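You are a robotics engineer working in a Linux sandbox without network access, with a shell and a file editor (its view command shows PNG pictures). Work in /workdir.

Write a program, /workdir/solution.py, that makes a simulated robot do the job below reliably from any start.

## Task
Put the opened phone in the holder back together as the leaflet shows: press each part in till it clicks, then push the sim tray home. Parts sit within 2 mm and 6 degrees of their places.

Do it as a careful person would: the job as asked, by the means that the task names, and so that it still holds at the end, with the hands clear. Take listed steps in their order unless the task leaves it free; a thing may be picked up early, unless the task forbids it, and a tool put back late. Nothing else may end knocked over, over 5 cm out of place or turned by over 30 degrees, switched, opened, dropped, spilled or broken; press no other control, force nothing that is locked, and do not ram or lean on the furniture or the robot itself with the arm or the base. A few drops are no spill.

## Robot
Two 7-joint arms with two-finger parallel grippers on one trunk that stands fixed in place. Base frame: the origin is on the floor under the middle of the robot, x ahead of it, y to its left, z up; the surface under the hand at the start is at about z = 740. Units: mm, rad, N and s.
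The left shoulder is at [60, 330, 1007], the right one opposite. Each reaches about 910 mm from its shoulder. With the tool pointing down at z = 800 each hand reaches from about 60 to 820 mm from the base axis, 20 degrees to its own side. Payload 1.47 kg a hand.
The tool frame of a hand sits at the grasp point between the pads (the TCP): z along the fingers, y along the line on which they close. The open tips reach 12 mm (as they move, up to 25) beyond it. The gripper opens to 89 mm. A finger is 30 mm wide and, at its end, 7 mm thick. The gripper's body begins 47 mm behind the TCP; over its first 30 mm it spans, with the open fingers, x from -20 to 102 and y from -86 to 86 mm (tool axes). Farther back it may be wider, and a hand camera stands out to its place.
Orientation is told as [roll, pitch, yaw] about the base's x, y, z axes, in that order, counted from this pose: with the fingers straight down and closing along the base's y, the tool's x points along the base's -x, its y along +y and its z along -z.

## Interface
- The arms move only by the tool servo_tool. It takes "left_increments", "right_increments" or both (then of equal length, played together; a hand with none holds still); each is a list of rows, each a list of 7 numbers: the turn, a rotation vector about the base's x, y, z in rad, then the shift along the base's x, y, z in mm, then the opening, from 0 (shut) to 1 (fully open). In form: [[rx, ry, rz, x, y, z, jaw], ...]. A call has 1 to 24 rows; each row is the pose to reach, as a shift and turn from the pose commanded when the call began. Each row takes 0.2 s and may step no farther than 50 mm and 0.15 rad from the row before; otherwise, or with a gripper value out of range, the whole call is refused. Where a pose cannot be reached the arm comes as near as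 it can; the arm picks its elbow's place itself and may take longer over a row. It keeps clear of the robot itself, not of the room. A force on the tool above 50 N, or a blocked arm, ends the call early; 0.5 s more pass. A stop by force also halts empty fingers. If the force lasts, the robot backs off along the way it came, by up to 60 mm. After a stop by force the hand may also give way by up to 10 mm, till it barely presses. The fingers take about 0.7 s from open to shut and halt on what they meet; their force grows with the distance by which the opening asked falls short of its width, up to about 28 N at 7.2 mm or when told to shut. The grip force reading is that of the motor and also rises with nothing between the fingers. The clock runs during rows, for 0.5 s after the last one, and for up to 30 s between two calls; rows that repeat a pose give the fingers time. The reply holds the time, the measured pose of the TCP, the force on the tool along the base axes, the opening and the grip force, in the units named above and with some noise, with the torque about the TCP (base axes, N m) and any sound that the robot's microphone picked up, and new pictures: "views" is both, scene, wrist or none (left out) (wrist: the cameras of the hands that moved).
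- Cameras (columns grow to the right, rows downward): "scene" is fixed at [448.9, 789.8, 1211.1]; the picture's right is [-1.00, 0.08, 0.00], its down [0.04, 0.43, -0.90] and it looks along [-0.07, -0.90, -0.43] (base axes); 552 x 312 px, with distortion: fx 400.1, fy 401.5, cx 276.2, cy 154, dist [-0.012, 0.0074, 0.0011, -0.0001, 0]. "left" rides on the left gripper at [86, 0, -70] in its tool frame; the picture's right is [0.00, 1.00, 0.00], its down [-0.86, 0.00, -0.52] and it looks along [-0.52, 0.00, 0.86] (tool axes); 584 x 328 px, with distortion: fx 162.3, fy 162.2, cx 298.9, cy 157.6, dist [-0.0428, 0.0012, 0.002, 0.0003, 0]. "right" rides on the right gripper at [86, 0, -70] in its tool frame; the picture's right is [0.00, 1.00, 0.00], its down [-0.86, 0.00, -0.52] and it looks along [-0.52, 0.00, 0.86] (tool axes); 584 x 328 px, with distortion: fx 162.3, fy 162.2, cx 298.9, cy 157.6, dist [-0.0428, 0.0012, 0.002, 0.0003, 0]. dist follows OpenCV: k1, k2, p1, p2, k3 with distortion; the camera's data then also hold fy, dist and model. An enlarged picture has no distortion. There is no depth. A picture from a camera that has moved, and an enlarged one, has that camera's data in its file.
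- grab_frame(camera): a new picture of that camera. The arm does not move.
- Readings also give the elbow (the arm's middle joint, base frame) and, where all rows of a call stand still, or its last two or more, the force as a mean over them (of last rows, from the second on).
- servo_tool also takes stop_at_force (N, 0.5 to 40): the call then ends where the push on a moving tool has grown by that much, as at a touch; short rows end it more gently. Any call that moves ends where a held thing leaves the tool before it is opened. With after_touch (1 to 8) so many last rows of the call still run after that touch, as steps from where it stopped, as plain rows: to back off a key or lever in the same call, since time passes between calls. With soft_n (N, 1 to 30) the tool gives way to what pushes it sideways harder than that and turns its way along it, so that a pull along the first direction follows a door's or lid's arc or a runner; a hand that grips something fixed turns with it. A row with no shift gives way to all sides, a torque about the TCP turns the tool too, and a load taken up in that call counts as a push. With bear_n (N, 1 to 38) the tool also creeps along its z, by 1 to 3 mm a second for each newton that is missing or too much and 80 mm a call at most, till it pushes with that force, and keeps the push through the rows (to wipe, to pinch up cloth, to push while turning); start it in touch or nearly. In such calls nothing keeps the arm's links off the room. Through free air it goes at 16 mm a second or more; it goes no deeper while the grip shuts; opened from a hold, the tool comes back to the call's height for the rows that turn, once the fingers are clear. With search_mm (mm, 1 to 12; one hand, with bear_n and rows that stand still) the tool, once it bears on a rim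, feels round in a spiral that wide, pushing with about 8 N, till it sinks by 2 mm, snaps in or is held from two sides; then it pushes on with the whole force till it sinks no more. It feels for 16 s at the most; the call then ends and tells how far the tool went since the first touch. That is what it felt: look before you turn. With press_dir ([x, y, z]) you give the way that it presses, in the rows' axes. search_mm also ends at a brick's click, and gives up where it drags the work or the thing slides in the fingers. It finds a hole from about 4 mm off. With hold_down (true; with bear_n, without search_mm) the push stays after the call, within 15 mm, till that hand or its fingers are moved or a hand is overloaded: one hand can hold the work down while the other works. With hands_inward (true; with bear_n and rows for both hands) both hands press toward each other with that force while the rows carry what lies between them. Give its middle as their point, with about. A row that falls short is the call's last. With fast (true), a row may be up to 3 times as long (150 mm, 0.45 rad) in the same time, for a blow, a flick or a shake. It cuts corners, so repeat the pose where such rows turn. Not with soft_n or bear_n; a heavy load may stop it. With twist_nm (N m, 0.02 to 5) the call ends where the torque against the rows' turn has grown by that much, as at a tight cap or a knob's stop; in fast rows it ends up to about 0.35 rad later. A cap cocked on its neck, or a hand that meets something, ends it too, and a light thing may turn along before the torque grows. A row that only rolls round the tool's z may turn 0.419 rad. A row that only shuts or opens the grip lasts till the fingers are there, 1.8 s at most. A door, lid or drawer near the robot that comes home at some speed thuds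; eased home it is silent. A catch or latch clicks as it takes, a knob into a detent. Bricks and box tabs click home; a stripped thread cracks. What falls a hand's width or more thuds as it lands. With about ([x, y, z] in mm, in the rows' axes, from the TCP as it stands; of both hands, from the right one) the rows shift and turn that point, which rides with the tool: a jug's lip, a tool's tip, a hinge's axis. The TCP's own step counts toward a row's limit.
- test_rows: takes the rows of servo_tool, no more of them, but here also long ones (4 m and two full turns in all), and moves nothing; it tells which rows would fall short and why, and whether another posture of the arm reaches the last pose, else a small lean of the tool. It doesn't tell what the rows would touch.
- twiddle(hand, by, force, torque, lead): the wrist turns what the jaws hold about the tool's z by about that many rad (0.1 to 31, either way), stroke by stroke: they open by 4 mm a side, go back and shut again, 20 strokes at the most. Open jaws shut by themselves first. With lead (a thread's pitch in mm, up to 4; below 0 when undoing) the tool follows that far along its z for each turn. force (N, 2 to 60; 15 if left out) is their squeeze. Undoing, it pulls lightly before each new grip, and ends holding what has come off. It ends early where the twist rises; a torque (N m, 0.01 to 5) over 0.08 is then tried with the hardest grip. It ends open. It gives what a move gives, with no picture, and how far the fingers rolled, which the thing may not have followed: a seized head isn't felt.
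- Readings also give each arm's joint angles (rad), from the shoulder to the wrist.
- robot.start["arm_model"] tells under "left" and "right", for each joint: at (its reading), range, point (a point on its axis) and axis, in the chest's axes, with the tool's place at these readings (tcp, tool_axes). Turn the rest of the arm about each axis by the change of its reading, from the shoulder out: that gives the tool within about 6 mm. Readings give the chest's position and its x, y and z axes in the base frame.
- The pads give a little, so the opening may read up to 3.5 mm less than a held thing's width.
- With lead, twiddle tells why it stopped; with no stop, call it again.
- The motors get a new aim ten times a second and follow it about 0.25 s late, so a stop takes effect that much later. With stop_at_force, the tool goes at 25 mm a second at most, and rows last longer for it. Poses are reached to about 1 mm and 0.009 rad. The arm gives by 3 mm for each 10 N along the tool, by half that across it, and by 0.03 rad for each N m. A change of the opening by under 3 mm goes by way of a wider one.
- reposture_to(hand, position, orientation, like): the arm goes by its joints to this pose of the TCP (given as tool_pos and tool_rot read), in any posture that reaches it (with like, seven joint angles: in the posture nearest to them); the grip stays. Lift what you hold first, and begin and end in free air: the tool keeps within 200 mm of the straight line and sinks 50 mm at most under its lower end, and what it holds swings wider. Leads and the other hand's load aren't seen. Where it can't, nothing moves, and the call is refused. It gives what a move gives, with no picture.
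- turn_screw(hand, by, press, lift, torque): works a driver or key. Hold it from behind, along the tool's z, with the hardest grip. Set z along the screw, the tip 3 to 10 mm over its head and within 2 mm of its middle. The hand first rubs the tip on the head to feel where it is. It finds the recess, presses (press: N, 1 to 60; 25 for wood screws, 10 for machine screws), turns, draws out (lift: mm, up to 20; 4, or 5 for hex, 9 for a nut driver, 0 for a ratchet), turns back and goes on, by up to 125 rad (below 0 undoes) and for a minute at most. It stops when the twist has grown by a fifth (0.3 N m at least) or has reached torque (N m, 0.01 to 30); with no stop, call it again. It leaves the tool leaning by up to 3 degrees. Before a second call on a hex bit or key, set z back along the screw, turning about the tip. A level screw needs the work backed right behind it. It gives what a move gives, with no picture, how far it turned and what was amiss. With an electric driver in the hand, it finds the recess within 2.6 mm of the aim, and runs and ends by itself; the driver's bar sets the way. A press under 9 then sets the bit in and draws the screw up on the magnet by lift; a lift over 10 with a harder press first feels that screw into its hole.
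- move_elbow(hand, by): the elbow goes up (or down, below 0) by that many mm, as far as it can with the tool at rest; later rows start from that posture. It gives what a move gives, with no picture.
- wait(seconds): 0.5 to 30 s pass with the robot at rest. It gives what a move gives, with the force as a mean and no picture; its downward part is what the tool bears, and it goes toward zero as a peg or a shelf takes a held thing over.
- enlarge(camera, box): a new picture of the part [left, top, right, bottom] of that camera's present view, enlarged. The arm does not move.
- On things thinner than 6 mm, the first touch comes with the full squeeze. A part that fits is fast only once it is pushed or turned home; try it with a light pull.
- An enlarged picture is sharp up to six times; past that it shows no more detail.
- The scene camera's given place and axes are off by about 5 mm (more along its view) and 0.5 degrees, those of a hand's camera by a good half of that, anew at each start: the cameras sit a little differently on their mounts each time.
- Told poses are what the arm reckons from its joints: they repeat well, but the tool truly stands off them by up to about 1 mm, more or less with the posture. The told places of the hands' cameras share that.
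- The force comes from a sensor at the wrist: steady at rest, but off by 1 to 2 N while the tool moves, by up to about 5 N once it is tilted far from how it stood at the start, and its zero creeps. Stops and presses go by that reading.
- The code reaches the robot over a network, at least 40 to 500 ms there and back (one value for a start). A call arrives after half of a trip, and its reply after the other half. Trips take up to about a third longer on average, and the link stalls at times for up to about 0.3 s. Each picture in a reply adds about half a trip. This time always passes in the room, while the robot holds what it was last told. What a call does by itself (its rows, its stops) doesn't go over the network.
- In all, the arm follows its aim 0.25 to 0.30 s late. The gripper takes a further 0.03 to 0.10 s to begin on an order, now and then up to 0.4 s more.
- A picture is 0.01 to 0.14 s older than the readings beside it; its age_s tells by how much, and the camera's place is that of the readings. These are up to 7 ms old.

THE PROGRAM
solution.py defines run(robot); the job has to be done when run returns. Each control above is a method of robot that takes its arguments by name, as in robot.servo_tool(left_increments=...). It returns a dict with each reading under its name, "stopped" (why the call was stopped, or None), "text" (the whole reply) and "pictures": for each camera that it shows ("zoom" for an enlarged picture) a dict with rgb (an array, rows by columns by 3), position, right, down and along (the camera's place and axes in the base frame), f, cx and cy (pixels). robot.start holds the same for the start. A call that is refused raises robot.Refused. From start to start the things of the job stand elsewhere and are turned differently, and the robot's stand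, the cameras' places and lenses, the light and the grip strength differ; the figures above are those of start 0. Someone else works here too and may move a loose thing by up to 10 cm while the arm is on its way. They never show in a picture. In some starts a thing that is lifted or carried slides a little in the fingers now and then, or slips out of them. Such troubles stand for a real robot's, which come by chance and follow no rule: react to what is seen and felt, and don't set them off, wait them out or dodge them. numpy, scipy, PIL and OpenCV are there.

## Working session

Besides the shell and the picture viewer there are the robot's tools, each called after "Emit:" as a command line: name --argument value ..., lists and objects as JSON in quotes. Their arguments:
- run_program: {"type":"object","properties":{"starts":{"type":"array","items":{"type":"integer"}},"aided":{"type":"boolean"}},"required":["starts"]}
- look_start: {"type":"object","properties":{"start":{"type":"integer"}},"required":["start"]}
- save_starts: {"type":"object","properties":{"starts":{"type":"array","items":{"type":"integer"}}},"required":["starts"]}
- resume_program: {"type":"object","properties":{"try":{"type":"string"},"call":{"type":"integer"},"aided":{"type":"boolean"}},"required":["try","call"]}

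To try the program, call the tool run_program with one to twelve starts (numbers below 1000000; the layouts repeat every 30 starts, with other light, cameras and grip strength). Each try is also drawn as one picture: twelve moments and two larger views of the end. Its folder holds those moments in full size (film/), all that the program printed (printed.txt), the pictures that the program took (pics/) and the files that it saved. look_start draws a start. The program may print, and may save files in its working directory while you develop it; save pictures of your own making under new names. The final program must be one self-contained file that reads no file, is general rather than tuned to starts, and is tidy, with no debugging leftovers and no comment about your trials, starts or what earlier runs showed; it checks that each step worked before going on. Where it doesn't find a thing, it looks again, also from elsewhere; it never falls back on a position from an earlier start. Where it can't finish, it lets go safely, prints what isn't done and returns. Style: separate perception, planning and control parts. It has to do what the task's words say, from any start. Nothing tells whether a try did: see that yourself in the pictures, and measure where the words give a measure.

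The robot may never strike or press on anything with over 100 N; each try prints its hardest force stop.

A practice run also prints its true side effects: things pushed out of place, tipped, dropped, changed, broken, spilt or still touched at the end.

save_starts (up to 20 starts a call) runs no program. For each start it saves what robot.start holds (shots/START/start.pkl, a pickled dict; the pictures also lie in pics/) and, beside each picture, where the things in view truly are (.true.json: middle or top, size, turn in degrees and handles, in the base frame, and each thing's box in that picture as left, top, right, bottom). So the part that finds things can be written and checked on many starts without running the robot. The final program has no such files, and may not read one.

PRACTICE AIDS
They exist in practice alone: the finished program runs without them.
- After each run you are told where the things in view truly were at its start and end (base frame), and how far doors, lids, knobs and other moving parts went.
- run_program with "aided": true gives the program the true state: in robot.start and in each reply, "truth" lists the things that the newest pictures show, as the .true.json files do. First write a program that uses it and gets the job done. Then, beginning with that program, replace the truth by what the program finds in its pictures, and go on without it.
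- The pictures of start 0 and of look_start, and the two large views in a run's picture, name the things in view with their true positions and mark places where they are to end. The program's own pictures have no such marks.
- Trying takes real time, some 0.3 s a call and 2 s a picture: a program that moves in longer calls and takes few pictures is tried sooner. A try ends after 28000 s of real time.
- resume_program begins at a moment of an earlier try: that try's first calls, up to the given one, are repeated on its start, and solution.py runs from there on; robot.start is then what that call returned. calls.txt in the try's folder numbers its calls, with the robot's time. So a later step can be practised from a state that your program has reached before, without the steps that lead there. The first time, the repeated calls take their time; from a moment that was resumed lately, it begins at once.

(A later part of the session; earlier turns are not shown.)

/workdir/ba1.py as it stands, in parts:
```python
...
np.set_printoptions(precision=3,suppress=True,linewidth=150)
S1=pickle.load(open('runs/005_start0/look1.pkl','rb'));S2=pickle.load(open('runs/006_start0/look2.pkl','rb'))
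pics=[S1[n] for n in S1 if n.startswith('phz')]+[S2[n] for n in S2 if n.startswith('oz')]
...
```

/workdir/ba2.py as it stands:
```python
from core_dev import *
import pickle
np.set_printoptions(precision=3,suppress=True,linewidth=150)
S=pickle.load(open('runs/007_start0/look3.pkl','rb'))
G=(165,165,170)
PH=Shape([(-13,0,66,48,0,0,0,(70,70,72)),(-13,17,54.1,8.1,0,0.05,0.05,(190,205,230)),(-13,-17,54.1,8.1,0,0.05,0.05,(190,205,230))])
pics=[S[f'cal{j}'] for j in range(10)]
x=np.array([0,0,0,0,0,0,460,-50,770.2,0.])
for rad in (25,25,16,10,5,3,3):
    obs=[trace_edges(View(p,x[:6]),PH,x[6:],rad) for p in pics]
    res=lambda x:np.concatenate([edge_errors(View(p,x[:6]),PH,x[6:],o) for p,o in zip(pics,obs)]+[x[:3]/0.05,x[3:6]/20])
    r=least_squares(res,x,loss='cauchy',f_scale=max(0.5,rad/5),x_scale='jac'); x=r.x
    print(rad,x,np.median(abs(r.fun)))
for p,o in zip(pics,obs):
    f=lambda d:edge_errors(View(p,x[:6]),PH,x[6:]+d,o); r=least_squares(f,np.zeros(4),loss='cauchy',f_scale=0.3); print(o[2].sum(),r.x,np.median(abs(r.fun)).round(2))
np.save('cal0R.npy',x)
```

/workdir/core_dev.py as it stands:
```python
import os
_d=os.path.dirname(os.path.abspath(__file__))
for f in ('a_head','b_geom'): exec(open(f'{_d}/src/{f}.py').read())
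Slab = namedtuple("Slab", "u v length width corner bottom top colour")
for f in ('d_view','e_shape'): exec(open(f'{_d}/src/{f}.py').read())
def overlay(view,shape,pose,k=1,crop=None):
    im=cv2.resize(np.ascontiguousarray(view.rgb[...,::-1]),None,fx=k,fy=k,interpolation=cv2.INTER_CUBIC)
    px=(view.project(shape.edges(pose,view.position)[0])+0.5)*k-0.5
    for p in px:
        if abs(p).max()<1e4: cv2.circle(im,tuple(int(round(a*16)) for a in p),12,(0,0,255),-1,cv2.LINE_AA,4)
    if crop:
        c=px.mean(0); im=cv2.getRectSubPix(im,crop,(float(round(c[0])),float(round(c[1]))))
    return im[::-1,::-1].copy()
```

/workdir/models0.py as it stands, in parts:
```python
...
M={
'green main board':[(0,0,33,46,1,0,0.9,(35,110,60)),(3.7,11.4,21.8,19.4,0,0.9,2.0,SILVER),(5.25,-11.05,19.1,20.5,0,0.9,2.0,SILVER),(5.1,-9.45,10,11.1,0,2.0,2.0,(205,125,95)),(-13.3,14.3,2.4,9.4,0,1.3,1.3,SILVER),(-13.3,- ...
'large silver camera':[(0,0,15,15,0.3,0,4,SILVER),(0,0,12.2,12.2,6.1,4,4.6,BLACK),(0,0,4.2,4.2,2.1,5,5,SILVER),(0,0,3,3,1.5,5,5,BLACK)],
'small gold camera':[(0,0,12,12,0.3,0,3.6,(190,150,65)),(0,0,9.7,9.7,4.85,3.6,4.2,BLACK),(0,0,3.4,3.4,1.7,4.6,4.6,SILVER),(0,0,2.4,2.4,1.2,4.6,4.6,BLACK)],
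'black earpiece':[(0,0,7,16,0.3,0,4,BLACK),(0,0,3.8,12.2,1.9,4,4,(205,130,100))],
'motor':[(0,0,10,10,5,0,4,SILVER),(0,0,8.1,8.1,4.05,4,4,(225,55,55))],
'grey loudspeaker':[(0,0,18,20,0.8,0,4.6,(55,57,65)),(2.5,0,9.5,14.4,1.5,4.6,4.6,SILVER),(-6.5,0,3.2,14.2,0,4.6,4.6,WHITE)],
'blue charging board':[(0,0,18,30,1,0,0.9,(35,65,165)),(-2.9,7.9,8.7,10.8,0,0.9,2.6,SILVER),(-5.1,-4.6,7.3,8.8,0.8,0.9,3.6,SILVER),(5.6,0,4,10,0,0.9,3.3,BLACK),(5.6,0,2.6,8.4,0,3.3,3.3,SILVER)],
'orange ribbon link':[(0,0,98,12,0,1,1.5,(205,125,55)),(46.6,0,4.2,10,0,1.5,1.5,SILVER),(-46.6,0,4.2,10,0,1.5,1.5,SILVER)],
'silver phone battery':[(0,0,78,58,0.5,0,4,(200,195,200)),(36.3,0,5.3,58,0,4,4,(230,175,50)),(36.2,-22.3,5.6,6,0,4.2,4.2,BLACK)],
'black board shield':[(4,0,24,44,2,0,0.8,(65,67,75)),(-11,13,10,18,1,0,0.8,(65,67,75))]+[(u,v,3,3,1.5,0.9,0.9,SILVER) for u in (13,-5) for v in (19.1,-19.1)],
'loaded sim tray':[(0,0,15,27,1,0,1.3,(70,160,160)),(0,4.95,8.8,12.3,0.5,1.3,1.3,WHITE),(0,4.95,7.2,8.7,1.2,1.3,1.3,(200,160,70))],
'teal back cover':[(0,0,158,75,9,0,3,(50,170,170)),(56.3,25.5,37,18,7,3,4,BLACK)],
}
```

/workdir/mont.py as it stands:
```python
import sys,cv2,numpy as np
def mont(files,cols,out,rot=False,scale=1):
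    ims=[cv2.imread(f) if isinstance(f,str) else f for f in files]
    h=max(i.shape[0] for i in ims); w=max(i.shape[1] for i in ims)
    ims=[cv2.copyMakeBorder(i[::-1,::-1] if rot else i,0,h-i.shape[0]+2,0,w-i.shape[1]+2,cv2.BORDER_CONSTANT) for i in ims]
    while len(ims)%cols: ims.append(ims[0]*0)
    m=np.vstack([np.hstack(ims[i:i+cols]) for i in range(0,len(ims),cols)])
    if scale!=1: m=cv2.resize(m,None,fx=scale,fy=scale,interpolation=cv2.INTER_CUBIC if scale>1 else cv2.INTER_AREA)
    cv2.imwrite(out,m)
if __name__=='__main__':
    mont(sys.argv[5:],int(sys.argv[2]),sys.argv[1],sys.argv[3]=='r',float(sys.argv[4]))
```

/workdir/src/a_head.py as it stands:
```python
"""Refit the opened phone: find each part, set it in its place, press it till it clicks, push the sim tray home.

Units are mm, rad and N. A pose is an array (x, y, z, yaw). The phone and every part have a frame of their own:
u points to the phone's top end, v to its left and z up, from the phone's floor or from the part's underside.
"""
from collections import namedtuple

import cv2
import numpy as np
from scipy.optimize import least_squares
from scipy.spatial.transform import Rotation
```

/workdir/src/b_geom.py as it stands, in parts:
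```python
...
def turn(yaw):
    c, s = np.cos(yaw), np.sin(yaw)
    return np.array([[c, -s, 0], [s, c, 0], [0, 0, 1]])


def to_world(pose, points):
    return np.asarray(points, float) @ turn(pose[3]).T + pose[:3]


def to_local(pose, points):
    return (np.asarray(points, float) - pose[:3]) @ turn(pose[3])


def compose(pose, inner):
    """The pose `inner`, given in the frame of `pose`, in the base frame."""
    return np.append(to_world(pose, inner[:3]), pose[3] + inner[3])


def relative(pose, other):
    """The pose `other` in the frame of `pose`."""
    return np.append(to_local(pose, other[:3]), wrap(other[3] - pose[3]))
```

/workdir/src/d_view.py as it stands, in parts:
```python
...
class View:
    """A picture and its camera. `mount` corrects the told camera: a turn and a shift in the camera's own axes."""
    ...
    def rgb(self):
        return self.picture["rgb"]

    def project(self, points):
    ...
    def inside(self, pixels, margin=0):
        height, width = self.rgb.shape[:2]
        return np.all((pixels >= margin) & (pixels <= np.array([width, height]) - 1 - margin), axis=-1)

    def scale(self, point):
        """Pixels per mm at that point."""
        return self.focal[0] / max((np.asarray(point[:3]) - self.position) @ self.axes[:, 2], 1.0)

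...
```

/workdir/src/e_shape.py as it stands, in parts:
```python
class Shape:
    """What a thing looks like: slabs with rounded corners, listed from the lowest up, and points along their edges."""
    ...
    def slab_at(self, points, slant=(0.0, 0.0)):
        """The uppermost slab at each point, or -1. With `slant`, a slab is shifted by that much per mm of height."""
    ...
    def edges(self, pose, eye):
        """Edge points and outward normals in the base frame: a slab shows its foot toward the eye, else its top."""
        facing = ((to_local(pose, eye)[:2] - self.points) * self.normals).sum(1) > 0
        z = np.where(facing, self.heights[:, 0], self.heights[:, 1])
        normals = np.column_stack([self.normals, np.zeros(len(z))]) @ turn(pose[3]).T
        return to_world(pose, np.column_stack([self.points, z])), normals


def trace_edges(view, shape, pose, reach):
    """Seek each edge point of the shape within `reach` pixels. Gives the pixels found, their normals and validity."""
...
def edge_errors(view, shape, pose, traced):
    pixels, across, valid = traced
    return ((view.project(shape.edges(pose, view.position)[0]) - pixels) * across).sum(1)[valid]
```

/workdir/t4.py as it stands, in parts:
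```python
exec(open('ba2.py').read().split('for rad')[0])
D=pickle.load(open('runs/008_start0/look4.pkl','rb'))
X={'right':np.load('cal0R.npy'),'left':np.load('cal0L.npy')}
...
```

```bash
cd /workdir
cat > ba3.py <<'E'
exec(open('ba2.py').read().split('for rad')[0])
D=pickle.load(open('runs/008_start0/look4.pkl','rb'))
S1=pickle.load(open('runs/005_start0/look1.pkl','rb'));S2=pickle.load(open('runs/006_start0/look2.pkl','rb'))
sets={'R':pics+[d[2] for d in D if d[0]=='right'][0:21:2],'L':[S1[n] for n in ('phz0a','phz1','phz2b')]+[S2[f'oz{i}'] for i in (0,1,3,4,6)]+[d[2] for d in D if d[0]=='left'][0:21:2]}
for k,pp in sets.items():
    x=np.r_[np.load(f'cal0{k}.npy')[:6],460,-50.4,770.1,0.004,np.zeros(3*len(pp))]
    P=lambda x,i:x[6:10]+np.r_[x[10+3*i:13+3*i],0]
    for rad in (8,4,3):
        obs=[trace_edges(View(p,x[:6]),PH,P(x,i),rad) for i,p in enumerate(pp)]
        res=lambda x:np.concatenate([edge_errors(View(p,x[:6]),PH,P(x,i),o)*0.3 for i,(p,o) in enumerate(zip(pp,obs))]+[x[:3]/0.05,x[3:6]/20,x[10:]*2])
        r=least_squares(res,x,loss='soft_l1',f_scale=0.3,x_scale='jac'); x=r.x
    print(k,x[:3]*1e3,x[3:10],x[10:].reshape(-1,3).std(0))
    np.save(f'cal0{k}.npy',x[:10])
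E
python3 ba3.py
cat > refine.py <<'E'
from core_dev import *
import pickle,sys
from mont import mont
from models0 import M
np.set_printoptions(precision=2,suppress=True,linewidth=150)
S=pickle.load(open('runs/007_start0/look3.pkl','rb')); S1=pickle.load(open('runs/005_start0/look1.pkl','rb'))
P0={'green main board':(481,265,10),'large silver camera':(493,196,10),'small gold camera':(503,142,10),'black earpiece':(444,131,10),'motor':(385,121,10),'grey loudspeaker':(375,175,10),'blue charging board':(363,244,10),'orange ribbon link':(425,235,100),'silver phone battery':(480,-243,21),'black board shield':(398,-274,21),'loaded sim tray':(342,-291,21),'teal back cover':(468,-376,21)}
out=[]
for n,(x,y,yaw) in P0.items():
    m=np.load('cal0%s.npy'%('L' if y>0 else 'R'))[:6]
    V=[View(S[f'{n}{j}'],m) for j in range(3)]+[View(S1[n+'_o'],m)]
    sh=Shape(M[n]); pose=np.array([x,y,{'o':753,'t':757}.get(n[0],754)+(0.1),np.radians(yaw)])
    if y<0: pose[1]-=1
    for rad in (10,6,4):
        obs=[trace_edges(v,sh,pose,rad) for v in V]
        pose=least_squares(lambda q:np.concatenate([edge_errors(v,sh,q,o) for v,o in zip(V,obs)]),pose,loss='cauchy',f_scale=rad/5,x_scale='jac').x
    print(n,pose[:3],np.degrees(pose[3]).round(1))
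    # per slab: offsets of centre, size, bottom, top; per view: shift
    ns=len(sh.slabs); p0,h0=sh.points.copy(),sh.heights.copy(); ctr=np.array([[s.u,s.v] for s in sh.slabs])
    flat=np.array([s.top==s.bottom for s in sh.slabs])
    def apply(d):
        e=d[:6*ns].reshape(ns,6); o=sh.owner
        sh.points=p0+e[o,:2]+sh.normals*e[o,2:4]/2
        sh.heights=h0+np.where(flat[o,None],e[o,5:6],e[o,4:6])
        return [pose+np.r_[t,0] for t in d[6*ns:].reshape(-1,3)]
    d=np.zeros(6*ns+3*len(V))
    for rad in (4,3,2.5):
        ps=apply(d); obs=[trace_edges(v,sh,p,rad) for v,p in zip(V,ps)]
        def res(d):
            ps=apply(d); return np.concatenate([edge_errors(v,sh,p,o) for v,p,o in zip(V,ps,obs)]+[d[:6*ns]*0.5,d[:2]*20,d[4:5]*20,d[6*ns:]*2])
        r=least_squares(res,d,loss='soft_l1',f_scale=0.3); d=r.x
    ps=apply(d)
    for i,s in enumerate(sh.slabs):
        e=d[6*i:6*i+6]
        cols=[]
        for v,p in zip(V,ps):
            g=np.stack(np.meshgrid(np.linspace(-.45,.45,12)*s.length+s.u,np.linspace(-.45,.45,12)*s.width+s.v),-1).reshape(-1,2); g=g[sh.slab_at(g)==i]
            if not len(g): continue
            px=v.project(to_world(p,np.c_[g,np.full(len(g),s.top)])); px=px[v.inside(px)].round().astype(int); cols.append(np.median(v.rgb[px[:,1],px[:,0]],0))
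        print('   ',np.array([s.u,s.v,s.length,s.width,s.bottom,s.top])+np.r_[e[:4],e[5] if flat[i] else e[4],e[5]],np.median(cols,0).astype(int) if cols else '')
    print('    z/view',d[6*ns:].reshape(-1,3)[:,2].mean().round(2))
    k=np.clip(150/(sh.radius*V[0].scale(pose)),0.5,3.0)
    out+=[overlay(V[j],sh,ps[j],k,(300,260)) for j in (0,1)]
mont(out,6,'pics/a.png')
E
python3 refine.py
```

```text
R [-1.965 -0.168  3.888] [  1.776  -0.923   1.54  460.03  -51.037 770.316  -0.   ] [0.096 0.197 0.169]
L [-2.145  0.687 -1.403] [  3.051  -0.077   6.457 460.21  -49.767 770.245   0.002] [0.102 0.102 0.079]
green main board [480.76 265.03 754.33] 10.1
    [ 0.    0.   33.09 46.01 -0.    0.93] [ 69 122  90]
    [ 3.63 11.5  21.52 19.06  1.17  2.02] [199 187 180]
    [  5.29 -10.95  18.62  20.04   1.19   1.98] [173 161 151]
    [ 5.05 -9.46 10.13 11.08  2.18  2.18] [196 125  97]
    [-13.37  14.42   2.55   9.32   1.33   1.33] [222 212 210]
    [-13.43 -12.07   2.2    7.35   1.34   1.34] [205 196 194]
    z/view -0.07
large silver camera [493.46 196.25 754.47] 10.5
    [-0.    0.   14.89 14.84 -0.    3.89] [188 178 172]
    [-0.06  0.03 12.   11.93  4.25  4.91] [57 55 58]
    [-0.06  0.03  4.26  4.19  5.16  5.16] [184 175 167]
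    [-0.06  0.03  3.04  3.03  5.15  5.15] [45 42 42]
    z/view -0.12
small gold camera [503.26 141.96 754.53] 10.6
    [ 0.    0.   11.83 11.92 -0.    3.59] [198 152  80]
    [-0.06  0.01  9.66  9.56  3.88  4.5 ] [62 60 61]
    [-0.06  0.01  3.45  3.36  4.78  4.78] [190 180 173]
    [-0.05  0.02  2.38  2.38  4.76  4.76] [48 45 45]
    z/view -0.24
black earpiece [444.19 131.34 753.63] 10.6
    [-0.    0.    6.96 15.99  0.    3.11] [60 60 68]
    [ 0.01 -0.02  3.81 12.23  3.51  3.51] [208 134 105]
    z/view 0.25
motor [385.11 120.73 754.  ] 54.3
    [-0.    0.    9.95  9.97  0.    2.95] [142 158 179]
    [-0.01  0.01  8.13  8.11  3.61  3.61] [205  69  65]
    z/view 0.1
grey loudspeaker [375.34 174.72 754.51] 10.2
    [-0.    0.   17.94 19.94  0.    3.87] [69 70 73]
    [ 2.4  -0.01  9.19 14.09  4.45  4.45] [197 187 180]
    [-6.52 -0.03  3.17 14.18  4.45  4.45] [237 230 234]
    z/view -0.0
blue charging board [362.88 243.59 754.36] 10.1
    [-0.   -0.   18.14 30.05 -0.    1.17] [ 68  91 142]
    [-3.05  7.98  8.1  10.09  1.41  3.11] [180 169 162]
    [-5.32 -4.58  7.26  8.72  1.79  3.77] [187 177 170]
    [5.5  0.04 3.67 9.91 1.27 3.3 ] [59 60 61]
    [5.49 0.04 2.55 8.36 3.42 3.42] [187 176 169]
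    z/view -0.12
orange ribbon link [425.48 234.51 753.16] 100.4
    [ 0.   -0.   98.23 12.2   1.    0.99] [192 118  63]
    [46.81  0.01  4.01 10.1   1.07  1.07] [207 194 187]
    [-46.61   0.03   3.94  10.08   1.09   1.09] [-9223372036854775808 -9223372036854775808 -9223372036854775808]
    z/view 0.18
silver phone battery [ 480.36 -244.21  754.7 ] 21.0
    [ 0.    0.   77.43 57.58  0.    3.25] [181 175 173]
    [36.33 -0.13  4.81 57.54  4.    4.  ] [207 165  42]
    [ 35.94 -22.19   6.08   6.03   4.14   4.14] [58 57 58]
    z/view 0.27
black board shield [ 397.89 -275.56  755.24] 20.7
    [ 4.    0.   24.12 44.13  0.01  0.05] [67 66 69]
    [-10.69  13.01  10.86  18.12  -0.04   0.03] [74 76 81]
    [13.   19.06  2.93  2.86  0.12  0.12] [181 178 178]
    [ 13.03 -19.63   2.95   2.87   0.19   0.19] [150 145 144]
    [-5.05 19.03  2.94  2.88  0.1   0.1 ] [166 163 164]
    [ -5.02 -19.65   2.95   2.87   0.17   0.17] [142 138 136]
    z/view 0.28
loaded sim tray [ 342.11 -292.2   754.78] 20.9
    [-0.   -0.   15.07 27.45 -0.    1.46] [ 91 155 158]
    [ 0.    5.    8.88 12.3   1.34  1.34] [248 244 245]
    [0.   5.   7.12 9.03 1.34 1.34] [202 157  82]
    z/view -0.04
teal back cover [ 468.38 -377.18  757.69] 20.8
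    [ -0.     0.   157.92  75.13  -0.01   3.02] [ 57 150 162]
    [56.71 25.5  37.3  17.97  4.05  4.82] [66 66 69]
    z/view -0.27
numpy/_core/fromnumeric.py:3860: RuntimeWarning: Mean of empty slice.
  return _methods._mean(a, axis=axis, dtype=dtype,
numpy/_core/_methods.py:136: RuntimeWarning: invalid value encountered in divide
  ret = um.true_divide(
/workdir/refine.py:40: RuntimeWarning: invalid value encountered in cast
  print('   ',np.array([s.u,s.v,s.length,s.width,s.bottom,s.top])+np.r_[e[:4],e[5] if flat[i] else e[4],e[5]],np.median(cols,0).astype(int) if cols else '')
```

View /workdir/pics/a.png

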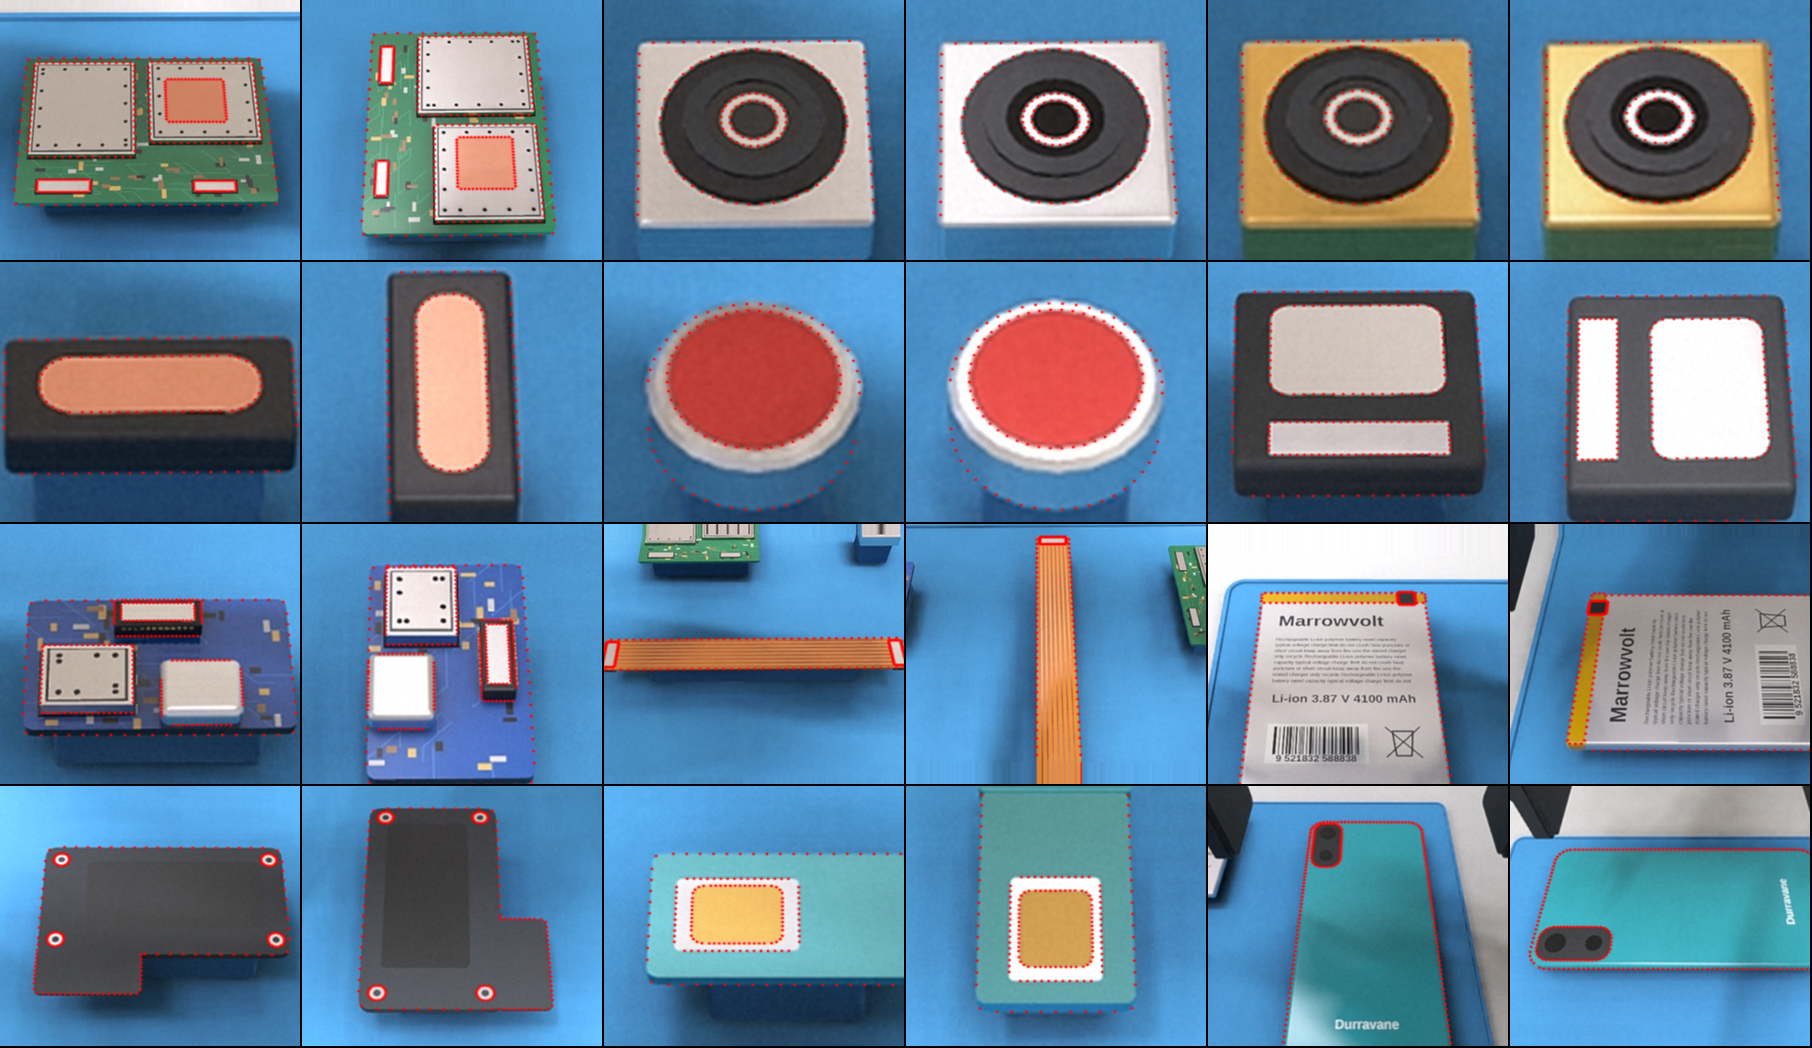

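```bash
cd /workdir; cat > src/c_models.py <<'E'

# ---------------------------------------------------------------------------------------------------------------------
# The phone and its parts
# ---------------------------------------------------------------------------------------------------------------------

Slab = namedtuple("Slab", "u v length width corner bottom top colour")

SILVER, BLACK, WHITE, COPPER = (185, 176, 170), (50, 50, 53), (240, 235, 238), (200, 128, 98)

LOOKS = {
    "main board": [
        (0, 0, 33, 46, 1, 0, 1, (50, 112, 75)), (3.6, 11.5, 21.5, 19.1, 0, 1.1, 2.05, SILVER),
        (5.3, -11, 18.6, 20, 0, 1.1, 2.05, SILVER), (5, -9.5, 10.1, 11.1, 0, 2.15, 2.15, COPPER),
        (-13.4, 14.4, 2.55, 9.3, 0, 1.35, 1.35, SILVER), (-13.4, -12.05, 2.2, 7.35, 0, 1.35, 1.35, SILVER)],
    "large camera": [
        (0, 0, 14.9, 14.9, 0.3, 0, 3.9, SILVER), (0, 0, 12, 12, 6, 4.2, 4.9, BLACK),
        (0, 0, 4.2, 4.2, 2.1, 5.15, 5.15, SILVER), (0, 0, 3, 3, 1.5, 5.15, 5.15, BLACK)],
    "small camera": [
        (0, 0, 11.9, 11.9, 0.3, 0, 3.6, (195, 150, 75)), (0, 0, 9.6, 9.6, 4.8, 3.85, 4.5, BLACK),
        (0, 0, 3.4, 3.4, 1.7, 4.75, 4.75, SILVER), (0, 0, 2.4, 2.4, 1.2, 4.75, 4.75, BLACK)],
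    "earpiece": [(0, 0, 7, 16, 0.3, 0, 3.15, BLACK), (0, 0, 3.8, 12.2, 1.9, 3.5, 3.5, COPPER)],
    "vibration motor": [(0, 0, 10, 10, 5, 0, 3, (165, 165, 172)), (0, 0, 8.1, 8.1, 4.05, 3.6, 3.6, (210, 62, 60))],
    "charging board": [
        (0, 0, 18, 30, 1, 0, 1.1, (55, 80, 150)), (-3, 8, 8.1, 10.1, 0, 1.3, 3.1, SILVER),
        (-5.3, -4.55, 7.3, 8.7, 0.8, 1.7, 3.75, SILVER), (5.5, 0, 3.7, 9.9, 0, 1.2, 3.3, BLACK),
        (5.5, 0, 2.55, 8.4, 0, 3.4, 3.4, SILVER)],
    "loudspeaker": [
        (0, 0, 18, 20, 0.8, 0, 3.95, (62, 63, 68)), (2.4, 0, 9.2, 14.1, 1.5, 4.5, 4.5, SILVER),
        (-6.5, 0, 3.15, 14.15, 0, 4.5, 4.5, WHITE)],
    "battery": [
        (0, 0, 77.6, 57.8, 0.5, 0, 3.5, (185, 180, 180)), (36.4, 0, 4.8, 57.6, 0, 4.2, 4.2, (215, 168, 45)),
        (36, -22.1, 6, 6, 0, 4.3, 4.3, BLACK)],
    "ribbon": [
        (0, 0, 98.1, 12.1, 0, 0.1, 0.3, (195, 120, 60)), (46.7, 0, 4, 10.1, 0, 0.35, 0.35, SILVER),
        (-46.7, 0, 4, 10.1, 0, 0.35, 0.35, SILVER)],
    "shield": [
        (4, 0, 24, 44, 2, 0.6, 0.9, (66, 66, 70)), (-10.5, 13, 11, 18, 1, 0.6, 0.9, (66, 66, 70)),
        *[(u, v, 2.9, 2.9, 1.45, 1, 1, SILVER) for u in (13, -5) for v in (19.05, -19.6)]],
    "cover": [(0, 0, 158, 75, 9, 0, 3, (55, 160, 165)), (56.7, 25.5, 37.3, 18, 7, 4, 4.8, BLACK)],
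    "sim tray": [
        (0, 0, 15, 27.4, 1, 0, 1.35, (85, 158, 158)), (0, 5, 8.9, 12.3, 0.5, 1.35, 1.35, WHITE),
        (0, 5, 7.1, 9, 1.2, 1.35, 1.35, (202, 157, 78))],
}

BATTERY_BED = [(-13, 0, 66, 48, 0, 0, 0, (70, 70, 72)), (-13, 17, 54.1, 8.1, 0, 0.05, 0.05, (190, 205, 230)),
               (-13, -17, 54.1, 8.1, 0, 0.05, 0.05, (190, 205, 230))]

E
cat > core_dev.py <<'E'
import os
_d=os.path.dirname(os.path.abspath(__file__))
for f in ('a_head','b_geom','c_models','d_view','e_shape'): exec(open(f'{_d}/src/{f}.py').read())
def overlay(view,shape,pose,k=1,crop=None):
    im=cv2.resize(np.ascontiguousarray(view.rgb[...,::-1]),None,fx=k,fy=k,interpolation=cv2.INTER_CUBIC)
    px=(view.project(shape.edges(pose,view.position)[0])+0.5)*k-0.5
    for p in px:
        if abs(p).max()<1e4: cv2.circle(im,tuple(int(round(a*16)) for a in p),12,(0,0,255),-1,cv2.LINE_AA,4)
    if crop:
        c=px.mean(0); im=cv2.getRectSubPix(im,crop,(float(round(c[0])),float(round(c[1]))))
    return im[::-1,::-1].copy()
E
cat > explib.py <<'E'
import pickle
np.set_printoptions(precision=2,suppress=True,linewidth=150)
R0=np.diag([-1.,1.,-1.])
def rpy(r,p,y): return Rotation.from_euler('xyz',[r,p,y]).as_matrix()@R0
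def reach(g): return np.interp(g,[0,8.1,18.1,35.9,58.1,75.8,88.8],[24.3,24.9,25.1,24.1,21.3,16.8,12.2])
MOUNT={'left':np.array([-2.145e-3,0.687e-3,-1.403e-3,3.051,-0.077,6.457]),'right':np.array([-1.965e-3,-0.168e-3,3.888e-3,1.776,-0.923,1.54])}
PHONE={'left':np.array([460.21,-49.77,770.24,0.001]),'right':np.array([460.03,-51.04,770.3,0.0])}
PP={'main board':(480.76,265.03,754.26,10.1),'large camera':(493.46,196.25,754.3,10.3),'small camera':(503.26,141.96,754.3,10.3),'earpiece':(444.19,131.34,754,10.3),'vibration motor':(385.11,120.73,754.1,10.2),'loudspeaker':(375.34,174.72,754.3,10.2),'charging board':(362.88,243.59,754.24,10.1),'ribbon':(425.48,234.51,754.1,100.3),'battery':(480.36,-244.21,754.5,21),'shield':(397.89,-275.56,754.6,20.8),'sim tray':(342.11,-292.2,754.6,20.9),'cover':(468.38,-377.18,757.4,20.8)}
PP={k:np.array([*v[:3],np.radians(v[3])]) for k,v in PP.items()}
SEAT={'main board':(47.5,-10.1,2.05),'large camera':(66,25.5,0),'small camera':(46.5,25.5,0),'earpiece':(71.5,-9,0),'vibration motor':(-65.5,28,0),'charging board':(-65.5,4.5,0),'loudspeaker':(-65.5,-23.2,0),'battery':(-12.5,0,0),'ribbon':(-12.9,4.4,4.3),'shield':(47.5,-10.1,4.2),'cover':(0,0,2.5)}
SH={k:Shape(v) for k,v in LOOKS.items()}
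SHOTS={}
class Arm:
    def __init__(s,robot,side):
        s.robot=robot; s.side=side; s.r=r=robot.start
        s.p=np.array(r[side+'_tool_pos'],float); s.R=rpy(*r[side+'_tool_rot']); s.jaw=r[side+'_finger_gap']/88.8
    def get(s,k): return np.array(s.r[s.side+'_'+k])
    @property
    def pos(s): return s.get('tool_pos')
    def st(s,tag=''):
        snd=[l for l in s.r['text'].split('\n') if not l.startswith(('left','right','chest','clock')) or 'hand' in l.split(':')[0]]
        g=float(s.get('finger_gap')); tip=s.pos+s.R@[0,0,reach(g)]
        print(tag,'t',s.r['clock'],'tip',tip,'inphone',to_local(PHONE[s.side],tip),'F',s.get('wrist_force'),'gap',g,'gf',s.get('grip_force'),[x[:70] for x in snd])
    def rows(s,rows,**kw):
        s.r=s.robot.servo_tool(**{s.side+'_increments':[[float(x) for x in r] for r in rows]},**kw); return s.r
    def go(s,p=None,R=None,gap=None,step=40,hold=1,**kw):
        p=s.p.copy() if p is None else np.array(p,float); R=s.R if R is None else R; jaw=s.jaw if gap is None else gap/88.8
        while True:
            d=p-s.p; w=Rotation.from_matrix(R@s.R.T).as_rotvec()
            n=max(1,int(np.ceil(max(np.linalg.norm(d)/step,np.linalg.norm(w)/0.14))))
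            m=min(n,24-hold)
            rows=[[*(w*i/n),*(d*i/n),jaw] for i in range(1,m+1)]
            s.rows(rows+[rows[-1]]*hold,**kw)
            s.p=s.p+d*m/n; s.R=Rotation.from_rotvec(w*m/n).as_matrix()@s.R; s.jaw=jaw
            if s.r['stopped']: s.p=s.pos
            if m==n or s.r['stopped']: return s.r
    def touch(s,dz,f=2,step=0.8):
        return s.go(s.p+[0,0,-dz],step=step,hold=0,stop_at_force=f)
    def look(s,name,P,k=6):
        R=rpy(*s.get('tool_rot')); C=s.pos+R@np.array([86,0,-70.])
        pic=dict(position=C,right=R@np.array([0,1,0.]),down=R@np.array([-0.8556,0,-0.5177]),along=R@np.array([-0.5177,0,0.8556]),f=162.3,cx=298.9,cy=157.6)
        u,v=View(pic,MOUNT[s.side]).project(P[:3]); w,h=584/k/2,328/k/2
        u=np.clip(u,w,584-w); v=np.clip(v,h,328-h)
        z=s.robot.enlarge(camera=s.side,box=[float(u-w),float(v-h),float(u+w),float(v+h)])['pictures']['zoom']
        SHOTS[name]=z; pickle.dump(SHOTS,open('shots.pkl','wb'))
        return View(z,MOUNT[s.side])
def fit(v,sh,pose,free=(0,1,3),rads=(10,6,4,3)):
    pose=np.array(pose,float); free=list(free)
    for rad in rads:
        o=trace_edges(v,sh,pose,rad)
        def f(d):
            q=pose.copy(); q[free]+=d; return np.r_[edge_errors(v,sh,q,o),d*1e-2]
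        r=least_squares(f,np.zeros(len(free)),loss='cauchy',f_scale=max(.4,rad/5),x_scale='jac'); pose[free]+=r.x
    return pose,(abs(r.fun[:-len(free)])<1).sum()/len(o[2])
def pick(A,n,gyaw,tipz,off=(0,0),width=None,squeeze=None):
    p=PP[n]; s=SH[n].slabs[0]; w=width or (s.width if abs(np.sin(gyaw))<0.5 else s.length)
    R=rpy(0,0,p[3]+gyaw); c=to_world(p,[*off,tipz])+[0,0,reach(w)]
    A.go([*A.p[:2],max(A.p[2],830)]); A.go(c+[0,0,45],R,gap=min(w+8,88.8)); A.go(c+[0,0,5],step=15); A.go(c,step=2); A.go(A.p+c-A.pos); A.st('at grip')
    A.go(gap=0 if squeeze is None else w-squeeze,hold=3); A.st('gripped')
    A.go(c+[0,0,5],step=2); A.go(c+[0,0,40],step=12); A.st('lifted')
    A.held=relative(np.r_[c,p[3]+gyaw],p); A.w=w; A.gyaw=gyaw
def inhand(A,n,tag,k=6):
    hand=np.r_[A.pos,A.get('tool_rot')[2]]; e=compose(hand,A.held); v=A.look(tag,e,k)
    q,sc=fit(v,SH[n],e); q4,sc4=fit(v,SH[n],q,(0,1,2,3),(3,3))
    print('  inhand',relative(hand,q)-A.held,round(sc,2),relative(hand,q4)-A.held,round(sc4,2)); A.held=relative(hand,q)
def put(A,n,k=6,f=2,yaw=0):
    seat=compose(PHONE[A.side],np.r_[SEAT[n],0]); hy=seat[3]+A.gyaw
    tgt=lambda: seat[:3]-turn(hy)@A.held[:3]
    A.go(tgt()+[0,0,25],rpy(0,0,hy),step=25); A.go(tgt()+[0,0,8],step=6)
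    inhand(A,n,n+' hover',k)
    A.go(A.p+tgt()+[0,0,6]-A.pos); A.st('hover')
    A.touch(9,f); A.st('touched'); print('  part vs seat',A.pos-tgt())
    A.look(n+' touched',seat,k)
    A.go(gap=min(A.w+4,88.8),hold=2); A.st('opened'); A.go(A.p+[0,0,15],step=5); check(A,n,'released',k)
def check(A,n,tag,k=6):
    seat=compose(PHONE[A.side],np.r_[SEAT[n],0]); v=A.look(n+' '+tag,seat,k)
    q,sc=fit(v,SH[n],seat); print('  seen',tag,relative(seat,q),round(sc,2))
def press(A,uv,yaw=0,R=None,pt=(0,0,24.3),steps=8,dz=3.0,z0=10):
    R=rpy(0,0,yaw) if R is None else R
    c=to_world(PHONE[A.side],[*uv,z0])-R@np.array(pt)
    A.go(c+[0,0,8],R,gap=0,hold=3); A.go(c,step=4); A.touch(10); A.st('press touch'); print('   point',to_local(PHONE[A.side],A.pos+R@np.array(pt)))
    for i in range(steps):
        A.go(A.p+[0,0,-dz],step=1,hold=2); A.st('   press')
        if 'click' in A.r['text']: break
    A.go(c+[0,0,10],step=4); A.st('up')
E
cat > mk.sh <<'E'
#!/bin/bash
cat src/a_head.py src/b_geom.py src/c_models.py src/d_view.py src/e_shape.py explib.py - > solution.py
E
chmod +x mk.sh; ./mk.sh <<'E'
def run(robot):
    L=Arm(robot,'left'); Rr=Arm(robot,'right')
    Rr.go([400,-400,1000])
    L.go([470,200,850])
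    for d in (0.2,0.2,0.2,-0.4,-0.2,0.5,-0.5,1,-1,2,-2,4,-4):
        L.go(L.p+[d,0,0],hold=3); print(d,L.pos-L.p)
    for i in range(4):
        L.go(L.p+[0,0,-2],step=0.8,hold=2); print('z',L.pos-L.p)
    pick(L,'main board',np.pi/2,-0.3); put(L,'main board'); press(L,(50,-10)); L.go(gap=40,hold=2); check(L,'main board','pressed')
    pick(L,'large camera',0,2.4); put(L,'large camera'); press(L,(66,25.5)); L.go(gap=40,hold=2); check(L,'large camera','pressed')
    print(L.r['text'])
E
```

```text
(no output)
```

Emit:
run_program --starts '[0]' --aided true

```text
start 0: the program ran to its end; ended at 132 s after 81 calls; force stops 0; side effects: none; picture: runs/009_start0/film.png
truly, at the start (base frame, mm): loaded sim tray middle [342.0, -291.0, 755.0], turned -69.0 degrees; green main board middle [481.0, 265.0, 755.0], turned -80.0 degrees; large silver camera middle [493.0, 196.0, 757.0], turned -80.0 degrees; small gold camera middle [503.0, 142.0, 756.0], turned -80.0 degrees; black earpiece middle [444.0, 131.0, 756.0], turned -80.0 degrees; blue charging board middle [363.0, 244.0, 756.0], turned -80.0 degrees; grey loudspeaker middle [375.0, 175.0, 756.0], turned -80.0 degrees; silver phone battery middle [480.0, -243.0, 756.0], turned -69.0 degrees; orange ribbon link middle [425.0, 235.0, 754.0], turned 10.0 degrees; black board shield middle [398.0, -274.0, 755.0], turned -69.0 degrees; teal back cover middle [468.0, -376.0, 759.0], turned -69.0 degrees; blue small parts mat middle [431.0, 200.0, 747.0], turned -80.0 degrees; opened teal phone middle [460.0, -50.0, 772.0], turned -90.0 degrees; blue large parts mat middle [450.0, -327.0, 750.0], turned -69.0 degrees; phone leaflet middle [788.0, 53.0, 873.0], turned -99.0 degrees
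truly, at the end (base frame, mm): loaded sim tray middle [342.0, -291.0, 755.0], turned -69.0 degrees; green main board middle [513.0, -45.0, 775.0], turned 179.0 degrees; large silver camera middle [511.0, 199.0, 757.0], turned -82.0 degrees; small gold camera middle [516.0, 144.0, 756.0], turned -82.0 degrees; black earpiece middle [457.0, 136.0, 756.0], turned -82.0 degrees; blue charging board middle [383.0, 253.0, 756.0], turned -84.0 degrees; grey loudspeaker middle [392.0, 183.0, 756.0], turned -83.0 degrees; silver phone battery middle [480.0, -243.0, 756.0], turned -69.0 degrees; orange ribbon link middle [443.0, 240.0, 754.0], turned 8.0 degrees; black board shield middle [398.0, -274.0, 755.0], turned -69.0 degrees; teal back cover middle [468.0, -376.0, 759.0], turned -69.0 degrees; opened teal phone middle [460.0, -50.0, 772.0], turned -90.0 degrees; blue small parts mat middle [447.0, 205.0, 747.0], turned -82.0 degrees; phone leaflet middle [788.0, 53.0, 873.0], turned -99.0 degrees; blue large parts mat middle [450.0, -327.0, 750.0], turned -69.0 degrees
8 -23.3 779.1] inphone [67.62 26.4   8.86] F [ 0.  -0.1  0.1] gap 0.0 gf 22.6 []
touched t 104.1 tip [526.8 -23.7 775.4] inphone [66.62 26.    5.16] F [0.2 0.  0.6] gap 0.0 gf 21.6 ['stopped in row 8 (left hand): the force on the tool changed by as much']
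  part vs seat [-0.48  0.13  2.02]
opened t 105.9 tip [527.4  -23.4  775.64] inphone [67.22 26.3   5.4 ] F [0.6 0.9 2.6] gap 18.9 gf 0.2 []
  seen released [-0.46 -0.18  0.    0.  ] 0.2
press touch t 113.1 tip [526.8 -24.6 775.3] inphone [66.62 25.1   5.06] F [0.1 0.  0.3] gap 0.0 gf 21.9 ['stopped in row 9 (left hand): the force on the tool changed by as much']
   point [66.62 25.1   5.06]
   press t 114.9 tip [527.2 -24.7 775.1] inphone [67.02 25.    4.86] F [-2.   1.3  5.2] gap 0.0 gf 22.1 []
   press t 116.6 tip [527.1 -24.7 775. ] inphone [66.92 25.    4.76] F [-3.5  2.5 10.2] gap 0.0 gf 21.9 []
   press t 118.3 tip [527.1 -24.7 774.9] inphone [66.92 25.    4.66] F [-6.3  4.4 15.4] gap 0.0 gf 21.7 []
   press t 120.2 tip [527.3 -24.8 774.8] inphone [67.11 24.9   4.56] F [-8.9  5.7 20.7] gap 0.0 gf 21.9 []
   press t 121.9 tip [527.5 -25.1 774.8] inphone [67.31 24.6   4.56] F [-10.3   6.7  24.1] gap 0.0 gf 22.3 []
   press t 123.7 tip [527.9 -25.3 774.7] inphone [67.71 24.4   4.46] F [-12.7   7.4  29.2] gap 0.0 gf 21.9 []
   press t 125.4 tip [527.9 -25.3 774.6] inphone [67.71 24.4   4.36] F [-13.8   8.5  33.9] gap 0.0 gf 21.8 []
   press t 127.1 tip [528.  -25.3 774.6] inphone [67.81 24.4   4.36] F [-16.5  10.2  39.4] gap 0.0 gf 22.1 []
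up t 130.0 tip [525.9 -23.7 789.5] inphone [65.72 26.   19.26] F [-0.1  0.1 -0.2] gap 0.0 gf 22.2 []
  seen pressed [0.3  0.27 0.   0.01] 0.23
clock: 131.8
left_tool_pos: [525.9, -23.8, 814.9]
left_tool_rot: [0.0, 0.003, -0.002]
left_wrist_force: [0.0, 0.1, -0.1]
left_mean force: [-0.07, 0.15, -0.15]
left_moment: [0.0, -0.01, 0.0]
left_finger_gap: 40.0
left_grip_force: 0.1
left_joint angles: [1.086, 0.628, -0.522, 1.712, 0.382, 0.908, -2.735]
left_elbow: [181.0, 157.0, 1217.1]
right_tool_pos: [399.2, -400.4, 1000.1]
right_tool_rot: [-0.002, 0.0, 0.002]
right_wrist_force: [0.1, 0.2, -0.2]
right_mean force: [0.08, 0.23, -0.2]
right_moment: [-0.03, 0.02, 0.0]
right_finger_gap: 88.8
right_grip_force: 0.0
right_joint angles: [1.019, -0.85, -0.913, 2.323, -0.642, 1.456, -2.745]
right_elbow: [-9.0, -521.1, 1224.1]
left joints allow a turn about the tool's z of: [1.047, -6.109]
chest position: [0.2, 0.1, 1007.1]
chest axes: [[1.0, 0.0, 0.0], [0.0, 1.0, 0.0], [0.0, 0.0, 1.0]]
```

```bash
cd /workdir; cat > sh.py <<'E'
import pickle,sys,glob,cv2,numpy as np
from mont import mont
d=sorted(glob.glob('runs/*'))[-1]; S=pickle.load(open(d+'/shots.pkl','rb')); ims=[]
for n,p in S.items():
    if len(sys.argv)>3 and not any(a in n for a in sys.argv[3:]): continue
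    im=p['rgb'][::-1,::-1,::-1].copy(); cv2.putText(im,n,(4,16),0,0.6,(0,255,255),2); ims.append(im)
mont(ims,int(sys.argv[1]),'pics/a.png',scale=float(sys.argv[2]))
E
head -75 $(ls -d runs/* | tail -1)/printed.txt | head -c 7000; python3 sh.py 4 0.75
```

```text
0.2 [-0.2 -0.2 -0.5]
0.2 [-0.4 -0.2 -0.5]
0.2 [-0.6 -0.2 -0.5]
-0.4 [-0.2 -0.2 -0.5]
-0.2 [ 0.  -0.2 -0.5]
0.5 [-0.5 -0.2 -0.5]
-0.5 [ 0.  -0.2 -0.5]
1 [ 0.1  0.  -0.6]
-1 [ 0.2 -0.2 -0.8]
2 [ 0.1 -0.4 -0.6]
-2 [-0.4 -0.5 -0.4]
4 [-0.4 -0.2 -0.8]
-4 [-0.2 -0.2 -0.5]
z [ 0.1 -0.2  0. ]
z [ 0.  -0.2  0.1]
z [-0.1 -0.3  0.1]
z [0.1 0.2 0. ]
at grip t 39.7 tip [481.4  264.7  754.76] inphone [ 21.5  314.45 -15.48] F [-0.1 -0.1  0. ] gap 41.1 gf 0.1 []
gripped t 42.1 tip [481.5  264.7  754.16] inphone [ 21.6  314.45 -16.08] F [ 0.4 -0.1  1.3] gap 1.9 gf 24.3 []
lifted t 45.1 tip [480.6  265.3  793.66] inphone [ 20.71 315.05  23.42] F [-0.1  0.  -0.1] gap 1.9 gf 24.3 []
  inhand [-0.68 -0.62  0.   -0.  ] 0.08 [-0.35 -0.57 -0.43 -0.  ] 0.09
hover t 51.9 tip [507.3  -59.6  778.56] inphone [47.08 -9.88  8.32] F [0.  0.1 0. ] gap 1.9 gf 24.4 []
touched t 53.8 tip [507.7  -59.5  776.36] inphone [47.48 -9.78  6.12] F [0.1 0.  0.8] gap 1.9 gf 24.0 ['stopped in row 6 (left hand): the force on the tool changed by as much']
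  part vs seat [ 0.6  -0.36  4.55]
opened t 55.8 tip [507.7  -59.5  776.79] inphone [47.48 -9.78  6.55] F [0.  0.1 0.1] gap 36.6 gf 0.1 []
  seen released [ 0.88 -0.35  0.    0.  ] 0.1
press touch t 64.6 tip [509.1 -58.5 774.8] inphone [48.88 -8.78  4.56] F [0.7 0.1 1. ] gap 0.0 gf 22.8 ['stopped in row 7 (left hand): the held thing left the tool; the comman']
   point [48.88 -8.78  4.56]
   press t 66.3 tip [509.1 -58.7 774.4] inphone [48.88 -8.98  4.16] F [-0.8  0.9  5.4] gap 0.0 gf 22.8 []
   press t 68.1 tip [509.9 -59.1 774.2] inphone [49.68 -9.38  3.96] F [-2.6  1.8  8.9] gap 0.0 gf 22.8 []
   press t 69.8 tip [510.3 -59.1 773.9] inphone [50.08 -9.38  3.66] F [-3.4  3.2 13.5] gap 0.0 gf 22.7 []
   press t 71.5 tip [510.7 -59.1 773.8] inphone [50.48 -9.38  3.56] F [-4.7  4.6 18.2] gap 0.0 gf 22.4 []
   press t 73.2 tip [510.8 -59.2 773.6] inphone [50.58 -9.48  3.36] F [-7.4  6.3 23.4] gap 0.0 gf 22.2 []
   press t 75.0 tip [510.8 -59.3 773.5] inphone [50.58 -9.58  3.26] F [-9.9  8.  28. ] gap 0.0 gf 22.8 []
   press t 76.7 tip [511.  -59.6 773.4] inphone [50.78 -9.88  3.16] F [-12.2   8.6  33.7] gap 0.0 gf 22.6 []
   press t 78.4 tip [511.  -59.6 773.3] inphone [50.78 -9.88  3.06] F [-13.2   9.4  35.8] gap 0.0 gf 22.6 []
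up t 81.4 tip [510.  -59.3 789.9] inphone [49.78 -9.58 19.66] F [ 0.   0.2 -0.1] gap 0.0 gf 22.8 []
  seen pressed [ 0.59 -0.3   0.   -0.02] 0.14
at grip t 91.1 tip [493.5  196.1  756.87] inphone [ 33.54 245.84 -13.37] F [0.2 0.  0.1] gap 22.9 gf 0.0 []
gripped t 93.0 tip [494.3 196.2 759.1] inphone [ 34.34 245.94 -11.14] F [0.  0.9 3.9] gap 0.0 gf 22.2 []
lifted t 96.1 tip [493.8 196.4 797.7] inphone [ 33.84 246.14  27.46] F [ 0.1  0.1 -0.2] gap 0.0 gf 22.8 []
  inhand [-1.1  -0.37  0.    0.01] 0.11 [-1.34 -0.37  0.39  0.01] 0.11
hover t 101.8 tip [527.8 -23.3 779.1] inphone [67.62 26.4   8.86] F [ 0.  -0.1  0.1] gap 0.0 gf 22.6 []
touched t 104.1 tip [526.8 -23.7 775.4] inphone [66.62 26.    5.16] F [0.2 0.  0.6] gap 0.0 gf 21.6 ['stopped in row 8 (left hand): the force on the tool changed by as much']
  part vs seat [-0.48  0.13  2.02]
opened t 105.9 tip [527.4  -23.4  775.64] inphone [67.22 26.3   5.4 ] F [0.6 0.9 2.6] gap 18.9 gf 0.2 []
  seen released [-0.46 -0.18  0.    0.  ] 0.2
press touch t 113.1 tip [526.8 -24.6 775.3] inphone [66.62 25.1   5.06] F [0.1 0.  0.3] gap 0.0 gf 21.9 ['stopped in row 9 (left hand): the force on the tool changed by as much']
   point [66.62 25.1   5.06]
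   press t 114.9 tip [527.2 -24.7 775.1] inphone [67.02 25.    4.86] F [-2.   1.3  5.2] gap 0.0 gf 22.1 []
   press t 116.6 tip [527.1 -24.7 775. ] inphone [66.92 25.    4.76] F [-3.5  2.5 10.2] gap 0.0 gf 21.9 []
   press t 118.3 tip [527.1 -24.7 774.9] inphone [66.92 25.    4.66] F [-6.3  4.4 15.4] gap 0.0 gf 21.7 []
   press t 120.2 tip [527.3 -24.8 774.8] inphone [67.11 24.9   4.56] F [-8.9  5.7 20.7] gap 0.0 gf 21.9 []
   press t 121.9 tip [527.5 -25.1 774.8] inphone [67.31 24.6   4.56] F [-10.3   6.7  24.1] gap 0.0 gf 22.3 []
   press t 123.7 tip [527.9 -25.3 774.7] inphone [67.71 24.4   4.46] F [-12.7   7.4  29.2] gap 0.0 gf 21.9 []
   press t 125.4 tip [527.9 -25.3 774.6] inphone [67.71 24.4   4.36] F [-13.8   8.5  33.9] gap 0.0 gf 21.8 []
   press t 127.1 tip [528.  -25.3 774.6] inphone [67.81 24.4   4.36] F [-16.5  10.2  39.4] gap 0.0 gf 22.1 []
up t 130.0 tip [525.9 -23.7 789.5] inphone [65.72 26.   19.26] F [-0.1  0.1 -0.2] gap 0.0 gf 22.2 []
  seen pressed [0.3  0.27 0.   0.01] 0.23
clock: 131.8
left_tool_pos: [525.9, -23.8, 814.9]
left_tool_rot: [0.0, 0.003, -0.002]
left_wrist_force: [0.0, 0.1, -0.1]
left_mean force: [-0.07, 0.15, -0.15]
left_moment: [0.0, -0.01, 0.0]
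left_finger_gap: 40.0
left_grip_force: 0.1
left_joint angles: [1.086, 0.628, -0.522, 1.712, 0.382, 0.908, -2.735]
left_elbow: [181.0, 157.0, 1217.1]
right_tool_pos: [399.2, -400.4, 1000.1]
right_tool_rot: [-0.002, 0.0, 0.002]
right_wrist_force: [0.1, 0.2, -0.2]
right_mean force: [0.08, 0.23, -0.2]
right_moment: [-0.03, 0.02, 0.0]
right_finger_gap: 88.8
```

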